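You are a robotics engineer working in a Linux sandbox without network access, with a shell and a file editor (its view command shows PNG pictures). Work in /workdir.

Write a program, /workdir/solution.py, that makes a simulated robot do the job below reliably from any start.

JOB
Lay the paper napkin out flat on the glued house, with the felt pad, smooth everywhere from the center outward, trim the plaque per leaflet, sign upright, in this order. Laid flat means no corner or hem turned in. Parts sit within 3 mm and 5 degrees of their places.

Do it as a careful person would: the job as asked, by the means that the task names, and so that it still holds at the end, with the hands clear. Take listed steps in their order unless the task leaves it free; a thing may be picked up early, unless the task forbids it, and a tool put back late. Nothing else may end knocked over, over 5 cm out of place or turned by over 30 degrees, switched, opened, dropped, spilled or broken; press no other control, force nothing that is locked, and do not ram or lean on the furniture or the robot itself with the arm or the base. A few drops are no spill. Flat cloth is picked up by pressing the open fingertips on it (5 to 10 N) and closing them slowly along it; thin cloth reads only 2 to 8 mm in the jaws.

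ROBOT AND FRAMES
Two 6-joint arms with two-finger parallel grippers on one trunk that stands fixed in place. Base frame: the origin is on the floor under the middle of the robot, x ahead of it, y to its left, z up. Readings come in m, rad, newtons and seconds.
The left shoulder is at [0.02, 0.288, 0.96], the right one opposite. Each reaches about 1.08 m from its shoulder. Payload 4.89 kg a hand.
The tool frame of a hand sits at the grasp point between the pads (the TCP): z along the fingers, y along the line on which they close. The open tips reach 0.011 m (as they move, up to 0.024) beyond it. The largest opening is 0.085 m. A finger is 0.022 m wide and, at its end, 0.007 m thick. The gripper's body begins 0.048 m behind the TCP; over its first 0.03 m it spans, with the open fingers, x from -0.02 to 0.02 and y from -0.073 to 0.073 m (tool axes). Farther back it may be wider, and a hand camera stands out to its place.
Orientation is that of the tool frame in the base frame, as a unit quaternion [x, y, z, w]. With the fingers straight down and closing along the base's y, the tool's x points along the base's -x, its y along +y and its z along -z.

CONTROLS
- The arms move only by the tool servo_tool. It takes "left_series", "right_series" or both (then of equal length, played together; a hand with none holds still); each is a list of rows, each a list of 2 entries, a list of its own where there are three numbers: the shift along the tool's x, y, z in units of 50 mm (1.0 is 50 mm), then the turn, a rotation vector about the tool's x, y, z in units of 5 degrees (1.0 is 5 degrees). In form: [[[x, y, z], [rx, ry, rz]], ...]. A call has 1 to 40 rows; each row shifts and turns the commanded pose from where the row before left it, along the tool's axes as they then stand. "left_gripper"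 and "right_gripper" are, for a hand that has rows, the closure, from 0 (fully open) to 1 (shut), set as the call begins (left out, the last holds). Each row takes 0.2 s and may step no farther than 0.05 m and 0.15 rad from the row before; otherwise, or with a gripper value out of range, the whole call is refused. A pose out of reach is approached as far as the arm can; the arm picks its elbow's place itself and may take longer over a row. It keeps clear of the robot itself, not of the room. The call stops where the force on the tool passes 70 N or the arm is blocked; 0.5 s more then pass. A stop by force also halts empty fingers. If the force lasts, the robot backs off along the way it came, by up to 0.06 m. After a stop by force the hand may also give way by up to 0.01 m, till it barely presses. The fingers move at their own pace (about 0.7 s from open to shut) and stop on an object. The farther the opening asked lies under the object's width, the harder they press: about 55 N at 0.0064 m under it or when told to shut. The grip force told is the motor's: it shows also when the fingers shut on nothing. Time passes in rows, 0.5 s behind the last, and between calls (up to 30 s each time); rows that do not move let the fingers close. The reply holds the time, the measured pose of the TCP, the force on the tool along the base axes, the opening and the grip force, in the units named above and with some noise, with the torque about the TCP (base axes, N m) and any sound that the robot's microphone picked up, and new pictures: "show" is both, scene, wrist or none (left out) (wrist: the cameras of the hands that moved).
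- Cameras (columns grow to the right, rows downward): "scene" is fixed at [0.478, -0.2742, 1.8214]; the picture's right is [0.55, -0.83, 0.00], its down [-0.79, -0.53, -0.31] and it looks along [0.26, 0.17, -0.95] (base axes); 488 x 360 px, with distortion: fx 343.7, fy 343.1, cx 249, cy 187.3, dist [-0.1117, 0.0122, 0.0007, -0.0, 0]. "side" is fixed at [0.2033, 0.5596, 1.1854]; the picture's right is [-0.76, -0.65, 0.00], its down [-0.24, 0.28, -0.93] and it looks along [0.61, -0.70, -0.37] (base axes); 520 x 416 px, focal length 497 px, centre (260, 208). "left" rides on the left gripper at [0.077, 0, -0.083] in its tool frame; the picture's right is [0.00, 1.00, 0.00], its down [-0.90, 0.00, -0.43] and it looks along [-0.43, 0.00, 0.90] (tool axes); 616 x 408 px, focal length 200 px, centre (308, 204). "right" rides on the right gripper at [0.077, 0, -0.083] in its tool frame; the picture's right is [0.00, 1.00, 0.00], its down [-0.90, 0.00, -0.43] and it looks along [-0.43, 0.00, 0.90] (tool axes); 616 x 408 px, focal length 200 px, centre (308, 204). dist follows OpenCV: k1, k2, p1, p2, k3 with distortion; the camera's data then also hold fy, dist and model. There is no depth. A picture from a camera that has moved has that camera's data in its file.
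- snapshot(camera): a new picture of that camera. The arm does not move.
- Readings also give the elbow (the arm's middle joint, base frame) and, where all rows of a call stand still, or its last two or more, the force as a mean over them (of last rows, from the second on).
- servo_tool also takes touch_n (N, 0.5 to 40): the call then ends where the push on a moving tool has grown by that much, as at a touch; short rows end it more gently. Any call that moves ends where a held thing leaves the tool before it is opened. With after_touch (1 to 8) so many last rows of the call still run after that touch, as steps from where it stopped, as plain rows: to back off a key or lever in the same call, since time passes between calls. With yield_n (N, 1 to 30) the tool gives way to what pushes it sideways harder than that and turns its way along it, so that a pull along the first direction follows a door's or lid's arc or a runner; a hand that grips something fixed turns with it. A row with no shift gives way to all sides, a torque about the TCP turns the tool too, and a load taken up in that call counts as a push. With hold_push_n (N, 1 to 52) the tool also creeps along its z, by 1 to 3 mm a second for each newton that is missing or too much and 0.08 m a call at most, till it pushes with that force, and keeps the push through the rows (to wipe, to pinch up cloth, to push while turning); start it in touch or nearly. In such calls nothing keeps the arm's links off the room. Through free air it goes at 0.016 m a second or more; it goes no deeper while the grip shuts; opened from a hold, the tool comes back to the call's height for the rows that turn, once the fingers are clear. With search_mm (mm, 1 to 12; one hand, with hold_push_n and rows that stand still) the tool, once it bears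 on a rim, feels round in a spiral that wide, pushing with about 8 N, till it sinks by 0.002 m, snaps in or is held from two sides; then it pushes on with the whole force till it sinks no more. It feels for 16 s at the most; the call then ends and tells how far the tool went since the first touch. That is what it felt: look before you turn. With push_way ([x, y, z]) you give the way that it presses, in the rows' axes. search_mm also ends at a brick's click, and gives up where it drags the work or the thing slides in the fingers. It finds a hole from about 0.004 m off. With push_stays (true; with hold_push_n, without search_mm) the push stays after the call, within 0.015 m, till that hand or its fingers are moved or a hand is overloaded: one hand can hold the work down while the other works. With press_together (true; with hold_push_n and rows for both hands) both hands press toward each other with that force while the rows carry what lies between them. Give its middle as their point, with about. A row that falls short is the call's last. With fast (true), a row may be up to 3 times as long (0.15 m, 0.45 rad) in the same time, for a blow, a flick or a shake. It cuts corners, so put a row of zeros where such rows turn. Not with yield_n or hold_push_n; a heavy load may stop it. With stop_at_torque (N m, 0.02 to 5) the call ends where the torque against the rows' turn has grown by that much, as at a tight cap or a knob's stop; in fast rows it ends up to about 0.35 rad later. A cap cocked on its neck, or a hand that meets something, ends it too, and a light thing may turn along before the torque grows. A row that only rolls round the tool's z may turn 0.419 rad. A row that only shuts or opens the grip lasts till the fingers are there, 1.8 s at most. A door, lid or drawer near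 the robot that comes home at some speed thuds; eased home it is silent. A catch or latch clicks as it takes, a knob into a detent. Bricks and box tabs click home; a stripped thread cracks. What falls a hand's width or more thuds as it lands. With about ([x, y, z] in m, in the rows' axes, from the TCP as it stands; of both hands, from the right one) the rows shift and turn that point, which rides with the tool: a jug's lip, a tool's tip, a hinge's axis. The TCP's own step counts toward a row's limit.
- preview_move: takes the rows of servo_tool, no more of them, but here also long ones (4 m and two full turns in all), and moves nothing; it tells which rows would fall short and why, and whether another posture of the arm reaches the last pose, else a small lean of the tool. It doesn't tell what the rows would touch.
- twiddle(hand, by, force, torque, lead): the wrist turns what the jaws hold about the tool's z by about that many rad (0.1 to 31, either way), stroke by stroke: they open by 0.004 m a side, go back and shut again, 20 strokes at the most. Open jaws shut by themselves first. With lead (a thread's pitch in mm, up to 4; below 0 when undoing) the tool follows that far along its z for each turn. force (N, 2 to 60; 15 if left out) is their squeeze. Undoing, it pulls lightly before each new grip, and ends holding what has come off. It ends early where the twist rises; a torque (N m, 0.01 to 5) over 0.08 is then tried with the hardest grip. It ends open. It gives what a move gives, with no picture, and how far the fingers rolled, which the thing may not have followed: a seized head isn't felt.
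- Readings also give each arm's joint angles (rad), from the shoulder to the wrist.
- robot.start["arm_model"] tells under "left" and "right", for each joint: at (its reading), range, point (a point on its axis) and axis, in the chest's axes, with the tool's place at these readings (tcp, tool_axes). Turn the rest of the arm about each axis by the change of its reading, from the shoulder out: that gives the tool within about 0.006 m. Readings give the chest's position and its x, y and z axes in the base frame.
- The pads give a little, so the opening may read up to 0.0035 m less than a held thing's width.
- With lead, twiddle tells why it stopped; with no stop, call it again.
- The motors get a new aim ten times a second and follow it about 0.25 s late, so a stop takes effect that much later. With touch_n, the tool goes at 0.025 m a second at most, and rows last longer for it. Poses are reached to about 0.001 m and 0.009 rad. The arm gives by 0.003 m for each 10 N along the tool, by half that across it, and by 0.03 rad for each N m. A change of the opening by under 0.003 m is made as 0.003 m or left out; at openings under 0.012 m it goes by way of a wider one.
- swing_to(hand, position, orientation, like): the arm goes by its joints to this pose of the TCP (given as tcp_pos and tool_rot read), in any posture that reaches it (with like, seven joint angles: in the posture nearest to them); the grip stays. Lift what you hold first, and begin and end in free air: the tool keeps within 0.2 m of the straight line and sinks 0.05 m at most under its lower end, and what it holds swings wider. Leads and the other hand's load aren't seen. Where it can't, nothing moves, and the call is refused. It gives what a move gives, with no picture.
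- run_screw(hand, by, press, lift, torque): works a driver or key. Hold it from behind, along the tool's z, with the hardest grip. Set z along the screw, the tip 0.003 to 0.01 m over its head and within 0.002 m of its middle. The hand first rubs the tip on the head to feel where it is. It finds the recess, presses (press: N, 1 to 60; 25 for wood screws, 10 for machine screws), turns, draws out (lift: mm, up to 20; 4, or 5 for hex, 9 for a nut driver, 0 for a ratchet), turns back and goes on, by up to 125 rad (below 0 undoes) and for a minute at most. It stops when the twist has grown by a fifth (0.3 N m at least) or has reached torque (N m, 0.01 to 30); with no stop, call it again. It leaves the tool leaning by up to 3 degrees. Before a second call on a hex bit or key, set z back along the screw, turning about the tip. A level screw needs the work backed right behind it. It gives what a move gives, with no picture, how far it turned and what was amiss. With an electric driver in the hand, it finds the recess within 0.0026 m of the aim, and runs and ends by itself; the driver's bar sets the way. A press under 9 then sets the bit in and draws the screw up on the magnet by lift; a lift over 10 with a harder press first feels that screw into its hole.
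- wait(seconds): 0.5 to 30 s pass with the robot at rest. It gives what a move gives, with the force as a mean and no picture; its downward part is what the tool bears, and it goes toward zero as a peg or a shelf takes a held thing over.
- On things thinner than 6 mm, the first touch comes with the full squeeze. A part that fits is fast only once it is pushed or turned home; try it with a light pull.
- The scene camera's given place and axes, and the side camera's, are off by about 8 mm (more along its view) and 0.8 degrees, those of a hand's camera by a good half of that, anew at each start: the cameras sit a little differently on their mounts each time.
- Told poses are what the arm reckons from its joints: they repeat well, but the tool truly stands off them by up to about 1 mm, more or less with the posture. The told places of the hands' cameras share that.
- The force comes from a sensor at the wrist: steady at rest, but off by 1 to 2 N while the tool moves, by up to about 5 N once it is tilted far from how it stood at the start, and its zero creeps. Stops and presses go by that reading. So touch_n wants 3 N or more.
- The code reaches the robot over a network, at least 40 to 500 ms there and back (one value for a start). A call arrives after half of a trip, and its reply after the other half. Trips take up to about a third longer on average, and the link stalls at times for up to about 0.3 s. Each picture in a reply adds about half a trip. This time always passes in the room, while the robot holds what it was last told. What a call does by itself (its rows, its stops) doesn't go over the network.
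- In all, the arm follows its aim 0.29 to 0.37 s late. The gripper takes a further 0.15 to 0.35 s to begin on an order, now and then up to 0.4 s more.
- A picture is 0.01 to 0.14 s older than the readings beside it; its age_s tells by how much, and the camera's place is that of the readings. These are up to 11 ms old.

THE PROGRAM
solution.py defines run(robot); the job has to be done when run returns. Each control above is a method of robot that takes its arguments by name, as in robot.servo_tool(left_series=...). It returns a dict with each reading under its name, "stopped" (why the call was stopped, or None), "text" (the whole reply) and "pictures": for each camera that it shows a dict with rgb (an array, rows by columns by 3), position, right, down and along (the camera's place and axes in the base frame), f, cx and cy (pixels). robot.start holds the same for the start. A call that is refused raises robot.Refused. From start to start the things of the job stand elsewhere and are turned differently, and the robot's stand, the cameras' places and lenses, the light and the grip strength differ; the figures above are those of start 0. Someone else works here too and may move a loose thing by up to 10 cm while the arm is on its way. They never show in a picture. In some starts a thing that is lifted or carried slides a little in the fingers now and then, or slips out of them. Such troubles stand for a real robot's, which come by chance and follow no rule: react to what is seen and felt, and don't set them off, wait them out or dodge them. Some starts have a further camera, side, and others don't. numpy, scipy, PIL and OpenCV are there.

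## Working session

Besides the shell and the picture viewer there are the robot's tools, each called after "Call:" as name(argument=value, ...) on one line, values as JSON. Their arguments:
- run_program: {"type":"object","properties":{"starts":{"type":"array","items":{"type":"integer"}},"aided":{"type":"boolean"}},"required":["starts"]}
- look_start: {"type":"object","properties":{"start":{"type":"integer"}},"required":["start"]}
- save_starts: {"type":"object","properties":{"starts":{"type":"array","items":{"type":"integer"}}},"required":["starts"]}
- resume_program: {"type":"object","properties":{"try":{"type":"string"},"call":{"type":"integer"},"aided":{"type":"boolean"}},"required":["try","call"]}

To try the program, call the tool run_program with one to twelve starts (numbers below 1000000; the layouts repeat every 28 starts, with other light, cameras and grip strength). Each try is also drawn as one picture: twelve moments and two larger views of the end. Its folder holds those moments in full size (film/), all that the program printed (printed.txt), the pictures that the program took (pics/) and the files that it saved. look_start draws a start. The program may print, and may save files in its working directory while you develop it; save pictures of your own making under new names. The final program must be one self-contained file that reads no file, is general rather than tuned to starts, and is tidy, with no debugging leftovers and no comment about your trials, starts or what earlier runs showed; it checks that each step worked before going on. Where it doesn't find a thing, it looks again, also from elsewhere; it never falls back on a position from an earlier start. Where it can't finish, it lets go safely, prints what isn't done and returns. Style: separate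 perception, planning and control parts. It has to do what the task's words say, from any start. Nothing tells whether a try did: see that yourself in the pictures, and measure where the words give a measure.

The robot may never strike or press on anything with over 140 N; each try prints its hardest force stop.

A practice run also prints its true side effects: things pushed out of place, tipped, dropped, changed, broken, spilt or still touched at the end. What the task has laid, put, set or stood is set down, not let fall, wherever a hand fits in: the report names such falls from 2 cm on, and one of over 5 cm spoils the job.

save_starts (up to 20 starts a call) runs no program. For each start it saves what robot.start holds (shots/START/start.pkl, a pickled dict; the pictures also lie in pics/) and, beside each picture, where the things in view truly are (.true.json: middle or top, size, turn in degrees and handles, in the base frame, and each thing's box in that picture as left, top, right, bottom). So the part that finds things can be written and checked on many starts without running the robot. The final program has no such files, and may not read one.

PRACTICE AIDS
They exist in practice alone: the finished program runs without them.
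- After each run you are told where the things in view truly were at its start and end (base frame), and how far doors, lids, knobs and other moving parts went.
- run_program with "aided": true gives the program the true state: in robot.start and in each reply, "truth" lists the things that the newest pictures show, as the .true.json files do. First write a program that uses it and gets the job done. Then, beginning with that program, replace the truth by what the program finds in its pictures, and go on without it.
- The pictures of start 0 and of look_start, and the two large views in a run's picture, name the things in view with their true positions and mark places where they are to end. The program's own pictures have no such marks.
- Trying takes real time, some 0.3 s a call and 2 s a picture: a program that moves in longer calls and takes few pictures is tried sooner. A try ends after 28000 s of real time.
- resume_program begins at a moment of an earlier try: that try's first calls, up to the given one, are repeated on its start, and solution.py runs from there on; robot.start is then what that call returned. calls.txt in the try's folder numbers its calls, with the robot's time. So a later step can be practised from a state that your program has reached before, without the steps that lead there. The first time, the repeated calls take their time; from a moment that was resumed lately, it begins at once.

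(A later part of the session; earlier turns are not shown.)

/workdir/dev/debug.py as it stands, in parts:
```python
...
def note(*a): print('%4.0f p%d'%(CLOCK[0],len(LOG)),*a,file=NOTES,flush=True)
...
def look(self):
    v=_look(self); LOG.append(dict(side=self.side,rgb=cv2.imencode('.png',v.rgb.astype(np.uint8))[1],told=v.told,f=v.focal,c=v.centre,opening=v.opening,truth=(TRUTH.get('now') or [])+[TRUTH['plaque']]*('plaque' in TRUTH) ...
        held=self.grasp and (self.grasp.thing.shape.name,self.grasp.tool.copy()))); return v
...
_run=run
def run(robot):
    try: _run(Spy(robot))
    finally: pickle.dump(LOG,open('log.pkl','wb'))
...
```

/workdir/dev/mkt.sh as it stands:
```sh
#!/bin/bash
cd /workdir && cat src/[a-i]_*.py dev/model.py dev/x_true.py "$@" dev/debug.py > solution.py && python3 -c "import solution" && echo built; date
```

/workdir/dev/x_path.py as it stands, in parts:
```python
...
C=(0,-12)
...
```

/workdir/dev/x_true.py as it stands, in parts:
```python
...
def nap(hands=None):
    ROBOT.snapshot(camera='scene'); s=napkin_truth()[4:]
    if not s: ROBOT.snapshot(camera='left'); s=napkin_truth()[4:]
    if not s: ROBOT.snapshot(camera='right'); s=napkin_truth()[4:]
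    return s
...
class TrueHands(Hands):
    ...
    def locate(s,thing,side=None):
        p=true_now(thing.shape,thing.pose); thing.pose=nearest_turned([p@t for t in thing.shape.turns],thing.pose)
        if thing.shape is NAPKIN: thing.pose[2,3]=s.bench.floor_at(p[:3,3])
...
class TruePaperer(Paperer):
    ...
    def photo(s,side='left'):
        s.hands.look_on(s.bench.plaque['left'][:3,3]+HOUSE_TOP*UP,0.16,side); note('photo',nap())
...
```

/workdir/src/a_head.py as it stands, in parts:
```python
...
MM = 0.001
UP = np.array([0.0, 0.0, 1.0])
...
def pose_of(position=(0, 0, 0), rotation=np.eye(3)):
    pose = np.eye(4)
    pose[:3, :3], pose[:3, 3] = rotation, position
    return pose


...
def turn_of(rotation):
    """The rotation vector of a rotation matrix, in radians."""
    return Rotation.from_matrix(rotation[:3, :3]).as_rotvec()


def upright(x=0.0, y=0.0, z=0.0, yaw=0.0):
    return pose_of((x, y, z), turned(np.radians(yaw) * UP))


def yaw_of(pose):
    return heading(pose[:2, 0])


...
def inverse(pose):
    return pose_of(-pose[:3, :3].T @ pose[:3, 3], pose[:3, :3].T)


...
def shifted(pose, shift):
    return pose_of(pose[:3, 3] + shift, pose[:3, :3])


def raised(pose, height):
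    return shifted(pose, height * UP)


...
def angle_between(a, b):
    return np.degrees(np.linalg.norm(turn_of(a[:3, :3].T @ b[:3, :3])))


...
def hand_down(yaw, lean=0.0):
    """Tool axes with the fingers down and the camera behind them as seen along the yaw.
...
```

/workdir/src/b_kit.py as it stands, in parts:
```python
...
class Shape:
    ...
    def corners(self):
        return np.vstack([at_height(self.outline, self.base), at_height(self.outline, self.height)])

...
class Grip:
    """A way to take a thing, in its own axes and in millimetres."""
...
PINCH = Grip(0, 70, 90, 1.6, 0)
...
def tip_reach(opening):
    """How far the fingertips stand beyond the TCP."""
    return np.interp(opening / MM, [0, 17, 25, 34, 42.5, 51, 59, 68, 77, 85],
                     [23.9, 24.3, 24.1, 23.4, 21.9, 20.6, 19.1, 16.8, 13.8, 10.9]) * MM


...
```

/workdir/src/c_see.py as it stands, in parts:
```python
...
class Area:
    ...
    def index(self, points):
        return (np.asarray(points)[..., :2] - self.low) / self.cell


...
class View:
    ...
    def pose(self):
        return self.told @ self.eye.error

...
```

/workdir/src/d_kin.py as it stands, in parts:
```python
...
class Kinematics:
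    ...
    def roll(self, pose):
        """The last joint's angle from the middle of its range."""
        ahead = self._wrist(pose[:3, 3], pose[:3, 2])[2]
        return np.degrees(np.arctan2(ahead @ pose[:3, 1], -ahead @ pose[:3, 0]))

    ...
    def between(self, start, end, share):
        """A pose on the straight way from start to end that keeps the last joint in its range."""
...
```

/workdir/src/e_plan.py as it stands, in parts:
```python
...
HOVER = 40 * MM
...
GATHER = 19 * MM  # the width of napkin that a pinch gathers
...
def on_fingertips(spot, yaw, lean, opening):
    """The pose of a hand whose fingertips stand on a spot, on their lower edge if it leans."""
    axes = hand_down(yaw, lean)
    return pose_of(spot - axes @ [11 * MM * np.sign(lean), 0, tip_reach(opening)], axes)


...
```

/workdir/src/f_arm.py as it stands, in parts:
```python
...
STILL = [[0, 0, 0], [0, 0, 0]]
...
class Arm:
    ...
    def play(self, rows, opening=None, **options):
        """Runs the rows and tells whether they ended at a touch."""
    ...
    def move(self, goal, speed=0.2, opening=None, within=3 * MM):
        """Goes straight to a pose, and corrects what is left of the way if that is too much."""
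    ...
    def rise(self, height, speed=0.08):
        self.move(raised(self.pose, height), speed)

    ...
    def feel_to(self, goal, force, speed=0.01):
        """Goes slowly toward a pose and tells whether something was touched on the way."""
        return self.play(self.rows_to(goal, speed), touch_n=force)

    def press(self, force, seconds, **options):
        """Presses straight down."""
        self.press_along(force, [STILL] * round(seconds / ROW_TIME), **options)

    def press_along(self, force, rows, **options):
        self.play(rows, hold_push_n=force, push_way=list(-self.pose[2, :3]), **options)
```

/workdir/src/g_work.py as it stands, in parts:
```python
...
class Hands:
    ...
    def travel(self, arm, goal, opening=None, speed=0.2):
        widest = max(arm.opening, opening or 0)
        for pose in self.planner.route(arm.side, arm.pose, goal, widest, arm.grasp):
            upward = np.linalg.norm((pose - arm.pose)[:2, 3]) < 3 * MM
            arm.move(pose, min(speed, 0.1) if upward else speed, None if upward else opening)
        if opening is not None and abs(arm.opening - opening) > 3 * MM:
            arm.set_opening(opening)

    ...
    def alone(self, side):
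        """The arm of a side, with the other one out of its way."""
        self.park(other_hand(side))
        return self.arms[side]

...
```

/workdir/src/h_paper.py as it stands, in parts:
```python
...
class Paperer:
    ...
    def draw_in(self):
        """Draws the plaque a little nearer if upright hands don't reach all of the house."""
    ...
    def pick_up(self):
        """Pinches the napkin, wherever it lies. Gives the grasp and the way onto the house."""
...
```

```bash
cd /workdir; python3 - <<'EOF'
s=open('dev/x_1.py').read(); open('dev/x_util.py','w').write(s[:s.index('def run(')])
EOF
cat > dev/x_1.py <<'EOF'
def run(robot):
    global GATHER,PINCH
    V=int(robot.start['pictures']['left']['rgb'].astype(int).sum())%3
    H=TrueHands(robot); p=TruePaperer(H); p.draw_in(); note('V',V)
    if V==1: GATHER=32*MM; PINCH=Grip(0,60,90,1.6,0)
    if V==2:
        arm=H.alone('left'); K=arm.kinematics; H.locate(p.napkin); N=p.napkin.pose; C=upright(0,-12*MM)
        a=N@C@on_fingertips(np.zeros(3),90,0,50*MM); goal=shifted(pose_of((N@C)[:3,3],H.bench.plaque['left'][:3,:3]),[0,.012,0])
        opts=[(x@upright(yaw=t)@on_fingertips(np.zeros(3),90,0,50*MM) for x in(N@C,goal)) for t in(0,90,180,270)]; opts=[tuple(o) for o in opts] if False else [tuple(x@upright(yaw=t)@on_fingertips(np.zeros(3),90,0,50*MM) for x in(N@C,goal)) for t in(0,180)]
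        a,b=min(opts,key=lambda o:max(abs(K.roll(o[0])),abs(K.roll(o[1])))+abs(K.roll(o[0])-K.roll(o[1])))
        H.travel(arm,raised(a,HOVER),50*MM,.15); arm.move(raised(a,7*MM),.05,within=1*MM); arm.feel_to(raised(a,-.01),3); arm.press(3,1.0); s=arm.pose; b=b@inverse(a)@s
        for k in range(1,5):
            e=K.between(s,b,k/4); c=arm.pose; poses=[K.between(c,e,j/16) for j in range(1,17)]
            arm.press_along(3,[[list(d[:3,3]/.05*[1,1,0]),list(np.degrees(turn_of(d))/5)] for d in(inverse(x)@y for x,y in zip([c,*poses],poses))]); note('V turn',nap())
        arm.rise(HOVER,.05); note('V up',nap()); arm.look()
    grasp,(lifted,*way)=p.pick_up(); arm=H.arms[grasp.side]; K=arm.kinematics
    arm.move(lifted,.1); note('V lift',corners(H,arm)); arm.look()
    if V==0:
        tips=tip_reach(GATHER)*UP; y0=yaw_of(arm.pose)+180; y0=(y0+180)%360-180; y1=y0+(K.roll(pose_of(arm.pose[:3,3],way[0][:3,:3]))-K.roll(arm.pose))*(-1 if False else 1)
        def at(yaw,lean): ax=hand_down(yaw,lean); return pose_of(np.array([.62,.25,.95])-ax@tips,ax)
        sg=1 if angle_between(at(y1,0),way[0])<angle_between(at(2*y0-y1,0),way[0]) else -1
        if abs(K.roll(at((y0+y1)/2,0))-(K.roll(arm.pose)+K.roll(way[0]))/2)>60: y1=2*y0-y1
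        def go(seq):
            poses=[at(*q) for q in seq]; arm.play([[list(d[:3,3]/.05),list(np.degrees(turn_of(d))/5)] for d in(inverse(a)@b for a,b in zip([arm.pose,*poses],poses))]+[STILL])
        arm.move(at(y0,0),.1); go([(y0,l) for l in np.linspace(0,45,13)[1:]]); note('V leant',corners(H,arm))
        go([(y,45) for y in np.linspace(y0,y1,41)[1:]]); note('V spun %.0f'%K.roll(arm.pose),corners(H,arm))
        go([(y1,l) for l in np.linspace(45,0,13)[1:]]); note('V back',corners(H,arm))
    arm.move(way[0],.1); note('V way0',corners(H,arm)); arm.look()
    for q in way[1:-1]: arm.move(q,.05); arm.look()
    arm.move(way[-1],.05,within=.7*MM); arm.feel_to(raised(way[-1],-18*MM),3); arm.press(4,.6); arm.grasp=None
    for o in(GATHER/2,GATHER): arm.press(4,.6,opening=o)
    arm.rise(HOVER,.05); H.bench.loose.remove(p.napkin); note('V laid',nap()); p.photo()
EOF
dev/mkt.sh dev/x_path.py dev/x_util.py dev/x_1.py; python3 - <<'EOF'
import pickle,glob
from PIL import Image
import numpy as np
for s in (10,21,38,49,94,105,2,9,37,86):
    f=sorted(glob.glob('/workdir/runs/078_start%d/notes.txt'%s)); print(s,[l.split()[3] for l in open(f[0]) if ' lift' in l],end='; ')
EOF
```

```text
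built
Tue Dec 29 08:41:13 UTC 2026
10 ['0']; 21 ['2']; 38 ['0']; 49 ['2']; 94 ['0']; 105 ['1']; 2 ['0']; 9 ['0']; 37 ['2']; 86 ['1']; 
```

Call:
run_program(starts=[10,38,105,86,21,49], aided=true)

```text
start 10: the program ran to its end; ended at 121 s after 65 calls; force stops 0; side effects: none; picture: runs/079_start10/film.png
truly, at the start (base frame, m): paper napkin middle [0.732, 0.222, 0.741], its own corners [[0.664, 0.276, 0.74], [0.664, 0.168, 0.74], [0.772, 0.168, 0.74], [0.773, 0.276, 0.741]], 100% lying open; glued house top [0.841, -0.007, 0.778], turned 86.0 degrees; felt pad middle [0.863, 0.243, 0.759], turned -116.0 degrees; plaque middle [0.829, -0.006, 0.759], turned 86.0 degrees; roof slat middle [0.767, -0.258, 0.756], turned 70.0 degrees; roof slat middle [0.683, -0.462, 0.756], turned -169.0 degrees; chimney middle [0.74, -0.382, 0.755], turned -91.0 degrees; flat tree middle [0.876, -0.279, 0.753], turned -75.0 degrees; flat tree middle [0.858, -0.436, 0.753], turned -122.0 degrees; star middle [0.656, -0.361, 0.75], turned 80.0 degrees; snowflake disc middle [0.636, 0.296, 0.75], turned 93.0 degrees; noel sign middle [0.687, -0.254, 0.75], turned -94.0 degrees; gold tree middle [0.677, 0.407, 0.772], turned 180.0 degrees
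truly, at the end (base frame, m): paper napkin middle [0.827, -0.001, 0.78], its own corners [[0.893, -0.057, 0.778], [0.889, 0.048, 0.777], [0.788, 0.053, 0.778], [0.785, -0.051, 0.781]], 100% lying open; glued house top [0.822, -0.003, 0.778], turned 86.0 degrees; felt pad middle [0.863, 0.243, 0.759], turned -116.0 degrees; plaque middle [0.81, -0.002, 0.759], turned 86.0 degrees; roof slat middle [0.767, -0.258, 0.756], turned 70.0 degrees; roof slat middle [0.683, -0.462, 0.756], turned -169.0 degrees; chimney middle [0.74, -0.382, 0.755], turned -91.0 degrees; flat tree middle [0.876, -0.279, 0.753], turned -75.0 degrees; flat tree middle [0.858, -0.436, 0.753], turned -122.0 degrees; star middle [0.656, -0.361, 0.75], turned 80.0 degrees; snowflake disc middle [0.636, 0.296, 0.75], turned 93.0 degrees; noel sign middle [0.687, -0.254, 0.75], turned -94.0 degrees; leaflet middle [1.145, -0.066, 0.873], turned -89.0 degrees

start 38: the program ran to its end; ended at 110 s after 63 calls; force stops 0; side effects: none; picture: runs/079_start38/film.png
truly, at the start (base frame, m): paper napkin middle [0.732, 0.222, 0.741], its own corners [[0.664, 0.276, 0.74], [0.664, 0.168, 0.74], [0.772, 0.168, 0.74], [0.772, 0.276, 0.741]], 100% lying open; glued house top [0.841, -0.007, 0.778], turned 86.0 degrees; felt pad middle [0.863, 0.244, 0.759], turned -116.0 degrees; plaque middle [0.829, -0.006, 0.759], turned 86.0 degrees; roof slat middle [0.767, -0.258, 0.756], turned 70.0 degrees; roof slat middle [0.684, -0.462, 0.756], turned -169.0 degrees; chimney middle [0.74, -0.381, 0.755], turned -91.0 degrees; flat tree middle [0.876, -0.279, 0.753], turned -75.0 degrees; flat tree middle [0.859, -0.436, 0.753], turned -122.0 degrees; star middle [0.656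, -0.361, 0.75], turned 80.0 degrees; snowflake disc middle [0.636, 0.296, 0.75], turned 93.0 degrees; noel sign middle [0.687, -0.254, 0.75], turned -94.0 degrees; gold tree middle [0.677, 0.407, 0.772], turned -180.0 degrees; tiny house middle [0.677, 0.475, 0.773], turned -84.0 degrees
truly, at the end (base frame, m): paper napkin middle [0.827, -0.003, 0.781], its own corners [[0.889, -0.063, 0.778], [0.895, 0.043, 0.779], [0.792, 0.054, 0.779], [0.781, -0.049, 0.787]], 100% lying open; glued house top [0.822, -0.002, 0.778], turned 86.0 degrees; felt pad middle [0.863, 0.244, 0.759], turned -116.0 degrees; plaque middle [0.81, -0.001, 0.759], turned 86.0 degrees; roof slat middle [0.767, -0.258, 0.756], turned 70.0 degrees; roof slat middle [0.684, -0.462, 0.756], turned -169.0 degrees; chimney middle [0.74, -0.381, 0.755], turned -91.0 degrees; flat tree middle [0.876, -0.279, 0.753], turned -75.0 degrees; flat tree middle [0.859, -0.436, 0.753], turned -122.0 degrees; star middle [0.656, -0.361, 0.75], turned 80.0 degrees; snowflake disc middle [0.636, 0.296, 0.75], turned 93.0 degrees; noel sign middle [0.687, -0.254, 0.75], turned -94.0 degrees; leaflet middle [1.145, -0.065, 0.873], turned -89.0 degrees

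start 105: the program ran to its end; ended at 53 s after 36 calls; force stops 0; side effects: none; picture: runs/079_start105/film.png
truly, at the start (base frame, m): paper napkin middle [0.732, 0.222, 0.741], its own corners [[0.664, 0.276, 0.74], [0.664, 0.168, 0.74], [0.772, 0.168, 0.74], [0.773, 0.276, 0.741]], 100% lying open; glued house top [0.811, 0.01, 0.778], turned 85.0 degrees; felt pad middle [0.741, 0.332, 0.759], turned 95.0 degrees; plaque middle [0.799, 0.011, 0.759], turned 85.0 degrees; roof slat middle [0.652, -0.225, 0.756], turned -89.0 degrees; roof slat middle [0.613, -0.235, 0.756], turned 88.0 degrees; chimney middle [0.73, -0.385, 0.755], turned 113.0 degrees; flat tree middle [0.771, -0.214, 0.753], turned -3.0 degrees; flat tree middle [0.923, -0.337, 0.753], turned 146.0 degrees; star middle [0.866, -0.242, 0.75], turned 176.0 degrees; snowflake disc middle [0.673, 0.322, 0.75], turned 97.0 degrees; noel sign middle [0.703, -0.217, 0.75], turned -85.0 degrees; gold tree middle [0.677, 0.407, 0.772], turned 180.0 degrees; tiny house middle [0.677, 0.475, 0.773], turned -84.0 degrees
truly, at the end (base frame, m): paper napkin middle [0.804, 0.028, 0.782], its own corners [[0.877, -0.012, 0.778], [0.855, 0.093, 0.777], [0.754, 0.058, 0.781], [0.784, -0.011, 0.79]], 87% lying open; glued house top [0.811, 0.01, 0.778], turned 85.0 degrees; felt pad middle [0.741, 0.332, 0.759], turned 95.0 degrees; plaque middle [0.799, 0.011, 0.759], turned 85.0 degrees; roof slat middle [0.652, -0.225, 0.756], turned -89.0 degrees; roof slat middle [0.613, -0.235, 0.756], turned 88.0 degrees; chimney middle [0.73, -0.385, 0.755], turned 113.0 degrees; flat tree middle [0.771, -0.214, 0.753], turned -3.0 degrees; flat tree middle [0.923, -0.337,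 0.753], turned 146.0 degrees; star middle [0.866, -0.242, 0.75], turned 176.0 degrees; snowflake disc middle [0.673, 0.322, 0.75], turned 97.0 degrees; noel sign middle [0.703, -0.217, 0.75], turned -85.0 degrees; leaflet middle [1.105, -0.066, 0.873], turned -89.0 degrees; gold tree middle [0.677, 0.407, 0.772], turned 180.0 degrees

start 86: the program ran to its end; ended at 120 s after 67 calls; force stops 0; side effects: none; picture: runs/079_start86/film.png
truly, at the start (base frame, m): paper napkin middle [0.732, 0.222, 0.741], its own corners [[0.664, 0.276, 0.74], [0.664, 0.168, 0.74], [0.772, 0.168, 0.74], [0.773, 0.276, 0.741]], 100% lying open; glued house top [0.861, 0.005, 0.778], turned 2.0 degrees; felt pad middle [0.896, 0.276, 0.759], turned 34.0 degrees; plaque middle [0.861, 0.017, 0.759], turned 2.0 degrees; roof slat middle [0.678, -0.089, 0.756], turned -69.0 degrees; roof slat middle [0.813, -0.239, 0.756], turned -81.0 degrees; chimney middle [0.802, -0.346, 0.755], turned 107.0 degrees; flat tree middle [0.714, -0.217, 0.753], turned 177.0 degrees; flat tree middle [0.994, -0.257, 0.753], turned -16.0 degrees; star middle [0.859, -0.422, 0.75], turned -19.0 degrees; snowflake disc middle [0.621, 0.188, 0.75], turned -41.0 degrees; noel sign middle [0.691, -0.433, 0.75], turned 131.0 degrees; gold tree middle [0.677, 0.407, 0.772], turned 180.0 degrees; tiny house middle [0.677, 0.475, 0.773], turned -84.0 degrees
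truly, at the end (base frame, m): paper napkin middle [0.854, 0.007, 0.782], its own corners [[0.809, -0.067, 0.778], [0.909, -0.045, 0.767], [0.898, 0.054, 0.785], [0.803, 0.038, 0.785]], 99% lying open; glued house top [0.843, 0.007, 0.778], turned 1.0 degrees; felt pad middle [0.896, 0.276, 0.759], turned 34.0 degrees; plaque middle [0.842, 0.019, 0.759], turned 1.0 degrees; roof slat middle [0.678, -0.089, 0.756], turned -69.0 degrees; roof slat middle [0.813, -0.239, 0.756], turned -81.0 degrees; chimney middle [0.802, -0.346, 0.755], turned 107.0 degrees; flat tree middle [0.714, -0.217, 0.753], turned 177.0 degrees; flat tree middle [0.994, -0.257, 0.753], turned -16.0 degrees; star middle [0.859, -0.422, 0.75], turned -19.0 degrees; snowflake disc middle [0.621, 0.188, 0.75], turned -41.0 degrees; noel sign middle [0.691, -0.433, 0.75], turned 131.0 degrees; leaflet middle [1.144, 0.007, 0.873], turned -90.0 degrees

start 21: the program ran to its end; ended at 77 s after 47 calls; force stops 0; side effects: none; picture: runs/079_start21/film.png
truly, at the start (base frame, m): paper napkin middle [0.732, 0.222, 0.741], its own corners [[0.664, 0.276, 0.74], [0.664, 0.168, 0.74], [0.772, 0.168, 0.74], [0.773, 0.276, 0.741]], 100% lying open; glued house top [0.811, 0.01, 0.778], turned 85.0 degrees; felt pad middle [0.741, 0.332, 0.759], turned 95.0 degrees; plaque middle [0.799, 0.011, 0.759], turned 85.0 degrees; roof slat middle [0.652, -0.225, 0.756], turned -89.0 degrees; roof slat middle [0.613, -0.235, 0.756], turned 88.0 degrees; chimney middle [0.73, -0.385, 0.755], turned 113.0 degrees; flat tree middle [0.771, -0.214, 0.753], turned -3.0 degrees; flat tree middle [0.923, -0.337, 0.753], turned 146.0 degrees; star middle [0.866, -0.242, 0.75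], turned 176.0 degrees; snowflake disc middle [0.673, 0.322, 0.75], turned 97.0 degrees; noel sign middle [0.703, -0.217, 0.75], turned -85.0 degrees; gold tree middle [0.677, 0.407, 0.772], turned 180.0 degrees; tiny house middle [0.677, 0.475, 0.773], turned -84.0 degrees
truly, at the end (base frame, m): paper napkin middle [0.81, 0.023, 0.78], its own corners [[0.885, -0.019, 0.778], [0.865, 0.087, 0.775], [0.76, 0.062, 0.779], [0.777, -0.032, 0.78]], 100% lying open; glued house top [0.811, 0.01, 0.778], turned 85.0 degrees; felt pad middle [0.741, 0.332, 0.759], turned 95.0 degrees; plaque middle [0.799, 0.011, 0.759], turned 85.0 degrees; roof slat middle [0.652, -0.225, 0.756], turned -89.0 degrees; roof slat middle [0.613, -0.235, 0.756], turned 88.0 degrees; chimney middle [0.73, -0.385, 0.755], turned 113.0 degrees; flat tree middle [0.771, -0.214, 0.753], turned -3.0 degrees; flat tree middle [0.923, -0.337, 0.753], turned 146.0 degrees; star middle [0.866, -0.242, 0.75], turned 176.0 degrees; snowflake disc middle [0.673, 0.322, 0.75], turned 97.0 degrees; noel sign middle [0.703, -0.217, 0.75], turned -85.0 degrees; leaflet middle [1.105, -0.066, 0.873], turned -89.0 degrees; gold tree middle [0.677, 0.407, 0.772], turned 180.0 degrees

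start 49: the program ran to its end; ended at 67 s after 39 calls; force stops 0; side effects: none; picture: runs/079_start49/film.png
truly, at the start (base frame, m): paper napkin middle [0.732, 0.222, 0.741], its own corners [[0.664, 0.276, 0.74], [0.664, 0.168, 0.74], [0.772, 0.168, 0.74], [0.773, 0.276, 0.741]], 100% lying open; glued house top [0.811, 0.01, 0.778], turned 85.0 degrees; felt pad middle [0.741, 0.332, 0.759], turned 95.0 degrees; plaque middle [0.799, 0.011, 0.759], turned 85.0 degrees; roof slat middle [0.652, -0.225, 0.756], turned -89.0 degrees; roof slat middle [0.613, -0.235, 0.756], turned 88.0 degrees; chimney middle [0.73, -0.385, 0.755], turned 113.0 degrees; flat tree middle [0.771, -0.214, 0.753], turned -3.0 degrees; flat tree middle [0.923, -0.337, 0.753], turned 146.0 degrees; star middle [0.866, -0.242, 0.75], turned 176.0 degrees; snowflake disc middle [0.673, 0.322, 0.75], turned 97.0 degrees; noel sign middle [0.703, -0.217, 0.75], turned -85.0 degrees; gold tree middle [0.677, 0.407, 0.772], turned 180.0 degrees; tiny house middle [0.677, 0.475, 0.773], turned -84.0 degrees
truly, at the end (base frame, m): paper napkin middle [0.805, 0.014, 0.782], its own corners [[0.878, -0.028, 0.779], [0.859, 0.078, 0.776], [0.758, 0.046, 0.781], [0.772, -0.034, 0.779]], 90% lying open; glued house top [0.811, 0.01, 0.778], turned 85.0 degrees; felt pad middle [0.741, 0.332, 0.759], turned 95.0 degrees; plaque middle [0.799, 0.011, 0.759], turned 85.0 degrees; roof slat middle [0.652, -0.225, 0.756], turned -89.0 degrees; roof slat middle [0.613, -0.235, 0.756], turned 88.0 degrees; chimney middle [0.73, -0.385, 0.755], turned 113.0 degrees; flat tree middle [0.771, -0.214, 0.753], turned -3.0 degrees; flat tree middle [0.923, -0.337, 0.753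], turned 146.0 degrees; star middle [0.866, -0.242, 0.75], turned 176.0 degrees; snowflake disc middle [0.673, 0.322, 0.75], turned 97.0 degrees; noel sign middle [0.703, -0.217, 0.75], turned -85.0 degrees; leaflet middle [1.105, -0.066, 0.873], turned -89.0 degrees; gold tree middle [0.677, 0.407, 0.772], turned 180.0 degrees
```

```bash
cd /workdir; for d in runs/079_*; do echo "== $(basename $d)"; grep " V " $d/notes.txt | sed 's/, /,/g' | cut -c9-110; done
```

```text
== 079_start10
V 2
V turn d[231.2  82.9] rot-131 L[-3 -3  0  2] z[-38 -38 -38 -38] top-32 open1.0
V turn d[235.5  90.9] rot-88 L[-1 -1  0  0] z[-38 -38 -38 -38] top-34 open1.0
V turn d[234.2 101.3] rot-44 L[-2 -1  0  0] z[-38 -38 -38 -38] top-34 open1.0
V turn d[226.7 102.3] rot1 L[-1 -2 -1  1] z[-38 -38 -38 -38] top-34 open1.0
V up d[226.7 102.8] rot1 L[-1 -1 -1  0] z[-38 -38 -38 -37] top-34 open1.0
V lift [[-57,-106,-81],[36,-66,-115],[49,-25,-42],[-42,-47,-22]]
V way0 [[-55,-106,-84],[36,-62,-116],[50,-24,-42],[-41,-47,-23]]
V laid d[0.  1.3] rot4 L[-3 -7 -4  0] z[ 0 -1  0  3] top9 open1.0
== 079_start105
V 1
V lift [[-49,-100,-82],[54,-78,-97],[42,-17,-26],[-32,-31,-16]]
V way0 [[-33,-98,-88],[62,-50,-105],[37,-3,-24],[-29,-36,-19]]
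V laid d[11.5 11.3] rot22 L[ -1  -1 -32 -14] z[ 0 -1  3 12] top20 open0.87
== 079_start21
V 0
V lift [[-56,-105,-87],[46,-80,-111],[46,-33,-44],[-44,-46,-28]]
V leant [[-51,-59,-139],[49,-23,-150],[43,9,-59],[-44,-11,-54]]
V spun 174 [[-50,-58,-139],[44,-10,-155],[37,21,-61],[-44,-13,-50]]
V back [[-54,-106,-93],[43,-67,-124],[42,-24,-52],[-42,-46,-29]]
V way0 [[-42,-103,-104],[56,-60,-121],[42,-21,-50],[-40,-46,-40]]
V laid d[7.4 7.4] rot15 L[  0   0 -12   1] z[ 0 -3  1  2] top14 open1.0
== 079_start38
V 2
V turn d[231.3  81.3] rot-132 L[-3 -2  0  1] z[-38 -38 -38 -38] top-32 open1.0
V turn d[235.2  91.8] rot-88 L[-1 -1 -1  1] z[-38 -38 -38 -38] top-34 open1.0
V turn d[233.8 100.9] rot-44 L[-1 -2  0  1] z[-38 -38 -38 -38] top-32 open1.0
V turn d[227.4 103.8] rot-0 L[-2 -3  0  1] z[-38 -33 -38 -38] top-29 open1.0
V up d[227.4 104.3] rot-0 L[-1 -3 -1  0] z[-38 -38 -38 -38] top-32 open1.0
V lift [[-52,-111,-86],[43,-74,-115],[49,-25,-42],[-42,-49,-25]]
V way0 [[-54,-112,-83],[39,-75,-118],[48,-25,-45],[-41,-49,-23]]
V laid d[-0.4  0.6] rot-1 L[-2 -4 -4  1] z[0 1 1 9] top9 open1.0
== 079_start49
V 1
V lift [[-32,-118,-83],[66,-77,-99],[38,-12,-37],[-38,-36,-27]]
V way0 [[-14,-107,-100],[84,-64,-91],[37,-9,-35],[-35,-36,-32]]
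V laid d[-1.8 11.7] rot15 L[  0  -2 -27  -2] z[ 1 -2  3  1] top20 open0.9
== 079_start86
V 2
V turn d[-90.9 212.3] rot-68 L[-3  1  0  0] z[-38 -37 -38 -37] top-29 open1.0
V turn d[-95.9 224.9] rot-43 L[-19 -10   0   1] z[-38 -38 -38 -38] top-18 open1.0
V turn d[-101.1  229.6] rot-19 L[-14 -11  -1   1] z[-38 -38 -38 -38] top-19 open1.0
V turn d[-104.3  229.1] rot1 L[-6 -3  0  0] z[-38 -38 -38 -38] top-25 open1.0
V up d[-104.3  229.1] rot1 L[-6 -3  0  0] z[-38 -38 -38 -37] top-25 open1.0
V lift [[-44,-104,-88],[28,-41,-117],[47,-12,-47],[-29,-50,-20]]
V way0 [[-52,-104,-82],[22,-45,-117],[47,-14,-49],[-29,-50,-17]]
V laid d[7.1 5.3] rot10 L[ -5  -7 -12  -3] z[  0 -11   7   7] top16 open0.99
```

```bash
cd /workdir; wc -l src/*.py; cat src/a_head.py src/b_kit.py
```

```text
  137 src/a_head.py
  150 src/b_kit.py
  508 src/c_see.py
   54 src/d_kin.py
  377 src/e_plan.py
  141 src/f_arm.py
  266 src/g_work.py
  217 src/h_paper.py
   91 src/i_trim.py
   17 src/j_run.py
 1958 total
"""Lay and smooth the napkin on the plaque's house, then trim the plaque per leaflet.

The file has five parts: the kit and the hand as known beforehand, geometry, perception,
planning and control. Lengths are in metres and angles in degrees unless told otherwise.
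A pose is a 4 x 4 matrix in the robot's base frame.
"""
import itertools
from contextlib import suppress
from dataclasses import dataclass, field, replace
from functools import cached_property, partial

import cv2
import numpy as np
from scipy import ndimage
from scipy.spatial import cKDTree
from scipy.spatial.transform import Rotation

MM = 0.001
UP = np.array([0.0, 0.0, 1.0])


class Trouble(Exception):
    """A step could not be done."""


class Slipped(Trouble):
    """A thing has slipped in, or out of, the hand that held it."""


# ======================================================================================
# Geometry
# ======================================================================================

def pose_of(position=(0, 0, 0), rotation=np.eye(3)):
    pose = np.eye(4)
    pose[:3, :3], pose[:3, 3] = rotation, position
    return pose


def turned(vector):
    """The rotation matrix of a rotation vector in radians."""
    return cv2.Rodrigues(np.asarray(vector, float))[0]


def turn_of(rotation):
    """The rotation vector of a rotation matrix, in radians."""
    return Rotation.from_matrix(rotation[:3, :3]).as_rotvec()


def upright(x=0.0, y=0.0, z=0.0, yaw=0.0):
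    return pose_of((x, y, z), turned(np.radians(yaw) * UP))


def yaw_of(pose):
    return heading(pose[:2, 0])


def tilt_of(pose):
    return np.degrees(np.arccos(np.clip(pose[2, 2], -1, 1)))


def inverse(pose):
    return pose_of(-pose[:3, :3].T @ pose[:3, 3], pose[:3, :3].T)


def transform(pose, points):
    return np.asarray(points) @ pose[:3, :3].T + pose[:3, 3]


def shifted(pose, shift):
    return pose_of(pose[:3, 3] + shift, pose[:3, :3])


def raised(pose, height):
    return shifted(pose, height * UP)


def nudged(pose, step):
    """The pose after a shift and a turn (radians) in its own axes."""
    return pose @ pose_of(step[:3], turned(step[3:6]))


def distance(a, b):
    return np.linalg.norm(a[:3, 3] - b[:3, 3])


def angle_between(a, b):
    return np.degrees(np.linalg.norm(turn_of(a[:3, :3].T @ b[:3, :3])))


def nearest_turned(poses, pose):
    """Of some poses, the one that is turned least from a given one."""
    return min(poses, key=lambda option: angle_between(option, pose))


def unit(vector):
    return vector / np.linalg.norm(vector, axis=-1, keepdims=True)


def at_height(points, z):
    return np.column_stack([points, np.broadcast_to(z, len(points))])


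def heading(direction):
    return np.degrees(np.arctan2(direction[1], direction[0]))


def hand_down(yaw, lean=0.0):
    """Tool axes with the fingers down and the camera behind them as seen along the yaw.

    With a lean the fingers point that much forward and the camera comes down.
    """
    lean = turned([0, -np.radians(lean), 0])
    return turned(np.radians(yaw) * UP) @ lean @ np.diag([-1.0, 1.0, -1.0])


def leaning(direction, angle):
    """The rotation that swings what points down toward a level direction."""
    return turned(np.radians(angle) * unit(np.cross([*direction[:2], 0], UP)))


def along_outline(outline, spacing):
    """Points round a polygon: its corners, and more between them so that none is far from the next."""
    return np.vstack([np.linspace(a, b, int(np.linalg.norm(b - a) / spacing) + 1, endpoint=False)
                      for a, b in zip(outline, np.roll(outline, -1, axis=0))])


def outline_distance(outline, points):
    """Distance of points in the plane from a polygon, negative inside it."""
    sides = np.roll(outline, -1, axis=0) - outline
    offset = points[:, None] - outline
    along = np.clip((offset * sides).sum(2) / (sides ** 2).sum(1), 0, 1)
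    gap = np.linalg.norm(offset - along[..., None] * sides, axis=2).min(1)
    spans = (offset[..., 1] < 0) != (offset[..., 1] < sides[:, 1])
    left = (sides[:, 0] * offset[..., 1] > sides[:, 1] * offset[..., 0]) == (sides[:, 1] > 0)
    return np.where((spans & left).sum(1) % 2, -gap, gap)


# ======================================================================================
# The kit, as the leaflet draws it, and the hand
# ======================================================================================

TABLE = 0.740
BOARD_TOP = 18 * MM
HOUSE_TOP = 38 * MM
PEG_HEIGHT = 8 * MM


def polygon(*corners):
    return np.array(corners, float) * MM


def rectangle(length, width):
    x, y = length / 2, width / 2
    return polygon((-x, -y), (x, -y), (x, y), (-x, y))


def mirrored(*right_half):
    """A polygon from its right half, listed from the bottom up."""
    return polygon(*right_half, *[(-x, y) for x, y in reversed(right_half) if x])


def rosette(radii, count):
    angles = np.pi / 2 + 2 * np.pi * np.arange(count) / count
    return np.resize(radii, count)[:, None] * np.column_stack([np.cos(angles), np.sin(angles)]) * MM


@dataclass(frozen=True, eq=False)
class Shape:
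    """A prism on its own xy plane that looks the same after `symmetry` turns about z."""
    name: str
    outline: np.ndarray
    height: float
    colour: str
    symmetry: int = 1
    base: float = 0.0

    @property
    def radius(self):
        return np.linalg.norm(self.outline, axis=1).max()

    @property
    def corners(self):
        return np.vstack([at_height(self.outline, self.base), at_height(self.outline, self.height)])

    @property
    def turns(self):
        return [upright(yaw=360 * k / self.symmetry) for k in range(self.symmetry)]

    @cached_property
    def top(self):
        """Points all over its top."""
        steps = np.arange(-self.radius, self.radius, max(4 * MM, self.radius / 25))
        grid = np.stack(np.meshgrid(steps, steps), axis=-1).reshape(-1, 2)
        inner = grid[outline_distance(self.outline, grid) < 0]
        return at_height(np.vstack([inner, along_outline(self.outline, 3 * MM)]), self.height)


GABLE = mirrored((54, -84), (54, 24), (0, 84))
BOARD = Shape("board", rectangle(268.5, 278.5), BOARD_TOP, "board")
HOUSE = Shape("house", GABLE, HOUSE_TOP, "white", base=BOARD_TOP)
NAPKIN = Shape("napkin", GABLE, 0.5 * MM, "checked")
PAD = Shape("felt pad", mirrored((21.5, -13.5), (23.5, -11.5), (23.5, 11.5), (21.5, 13.5)),
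            37.5 * MM, "teal", 2, base=5.5 * MM)  # its handle, which stands on the felt
CHIMNEY = Shape("chimney", polygon((11, -38.5), (11, 38.5), (-11, 38.5), (-11, -14.5)),
                30 * MM, "red")
SLAT = Shape("roof slat", mirrored((42, -7), (57.5, 7)), 32 * MM, "dark")
TREE = Shape("tree", mirrored((8, -41), (8, -23), (25, -23), (11.5, 0), (19, 0), (8, 19), (13, 19),
                              (0, 41)), 26 * MM, "green")
STAR = Shape("star", rosette((26, 13), 10), 20 * MM, "gold", 5)
DISC = Shape("snowflake disc", rosette((21,), 36), 20 * MM, "blue", 6)
SIGN = Shape("sign", rectangle(100, 26), 20 * MM, "cream")
LETTERS = (polygon((-33, -8), (-33, 8), (-21, -8), (-21, 8)),
           polygon((-7.5, 8.5), (-13, 6), (-14.5, 0), (-13, -6), (-7.5, -8.5), (-2, -6), (-0.5, 0),
                   (-2, 6), (-7.5, 8.5)),
           polygon((17, 8), (7.5, 8), (7.5, 0), (14, 0), (7.5, 0), (7.5, -8), (17, -8)),
           polygon((26, 8), (26, -8), (36, -8)))


def on_board(x, y, yaw=0.0):
    return upright(x * MM, y * MM, BOARD_TOP, yaw)


# The trimmings in the leaflet's order. Seen from above, the plaque's y points to the roof's ridge.
PLACES = ((CHIMNEY, on_board(47.1, 93)),
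          (SLAT, on_board(34.8, 62.5, -48)), (SLAT, on_board(-34.8, 62.5, 48)),
          (TREE, on_board(102, -51)), (TREE, on_board(-102, -51)),
          (DISC, on_board(104, 98)), (STAR, on_board(-95, 98)),
          (SIGN, on_board(0, -120)))
LOOSE = (NAPKIN, PAD, CHIMNEY, STAR, DISC, SLAT, SLAT, TREE, TREE, SIGN)  # the plainest first


@dataclass(frozen=True)
class Grip:
    """A way to take a thing, in its own axes and in millimetres."""
    x: float
    y: float
    yaw: float    # of the direction square to the line on which the fingers close
    width: float
    tips: float   # how high above its bottom the fingers end
    cost: float = 0.0


PINCH = Grip(0, 70, 90, 1.6, 0)
GRIPS = {PAD: [Grip(0, 0, 0, 28, 5.1)],
         CHIMNEY: [Grip(0, 10.5, 90, 22, 8)],
         SLAT: [Grip(x, 0, 0, 14, 22.5, abs(x) / 30) for x in (0, -32, 35)],
         TREE: [Grip(0, 4, 90, 38, 4), Grip(12.5, 9, 21.3, 68.7, 4, 1.5),
                Grip(-12.5, 9, -21.3, 68.7, 4, 1.5)],
         STAR: [Grip(0, 4, 90, 49.5, 4)],
         DISC: [Grip(0, 0, yaw, 42, 4) for yaw in (0, 20, 40)],
         SIGN: [Grip(x, 0, 0, 26, 4, abs(x) / 15) for x in (0, -20, 20)]}

HANDS = ("left", "right")
FULL_OPENING = 85 * MM
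CAMERA = np.array([77, 0, -83]) * MM


def other_hand(side):
    return HANDS[side == "left"]


def tip_reach(opening):
    """How far the fingertips stand beyond the TCP."""
    return np.interp(opening / MM, [0, 17, 25, 34, 42.5, 51, 59, 68, 77, 85],
                     [23.9, 24.3, 24.1, 23.4, 21.9, 20.6, 19.1, 16.8, 13.8, 10.9]) * MM


def hand_boxes(opening):
    """The hand as boxes in the tool frame, each by its low and high corner; finger pads first."""
    inner, tip = opening / 2 / MM, tip_reach(opening) / MM
    finger = [((-11, inner, tip - 38), (11, inner + 8, tip)),
              ((-11, inner, tip - 38), (11, inner + 13, tip - 10)),
              ((-14, inner, tip - 46), (14, inner + 18, tip - 34)),
              ((-14, inner, tip - 66), (14, inner + 31, tip - 45)),
              ((-20, 10 + max(inner - 25, 0), -95), (20, max(inner + 31, 66), tip - 60))]
    boxes = []
    for (x0, y0, z0), (x1, y1, z1) in finger:
        boxes += [((x0, y0, z0), (x1, y1, z1)), ((x0, -y1, z0), (x1, -y0, z1))]
    boxes += [((-20, -30, -80), (20, 30, -58)), ((-36, -48, -200), (36, 48, -70)),
              ((-59, -25, -130), (-30, 25, -72)), ((38, -22, -125), (100, 22, -75))]
    return np.array(boxes, float) * MM


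def box_corners(box):
    return np.array(list(itertools.product(*box.T)))
```

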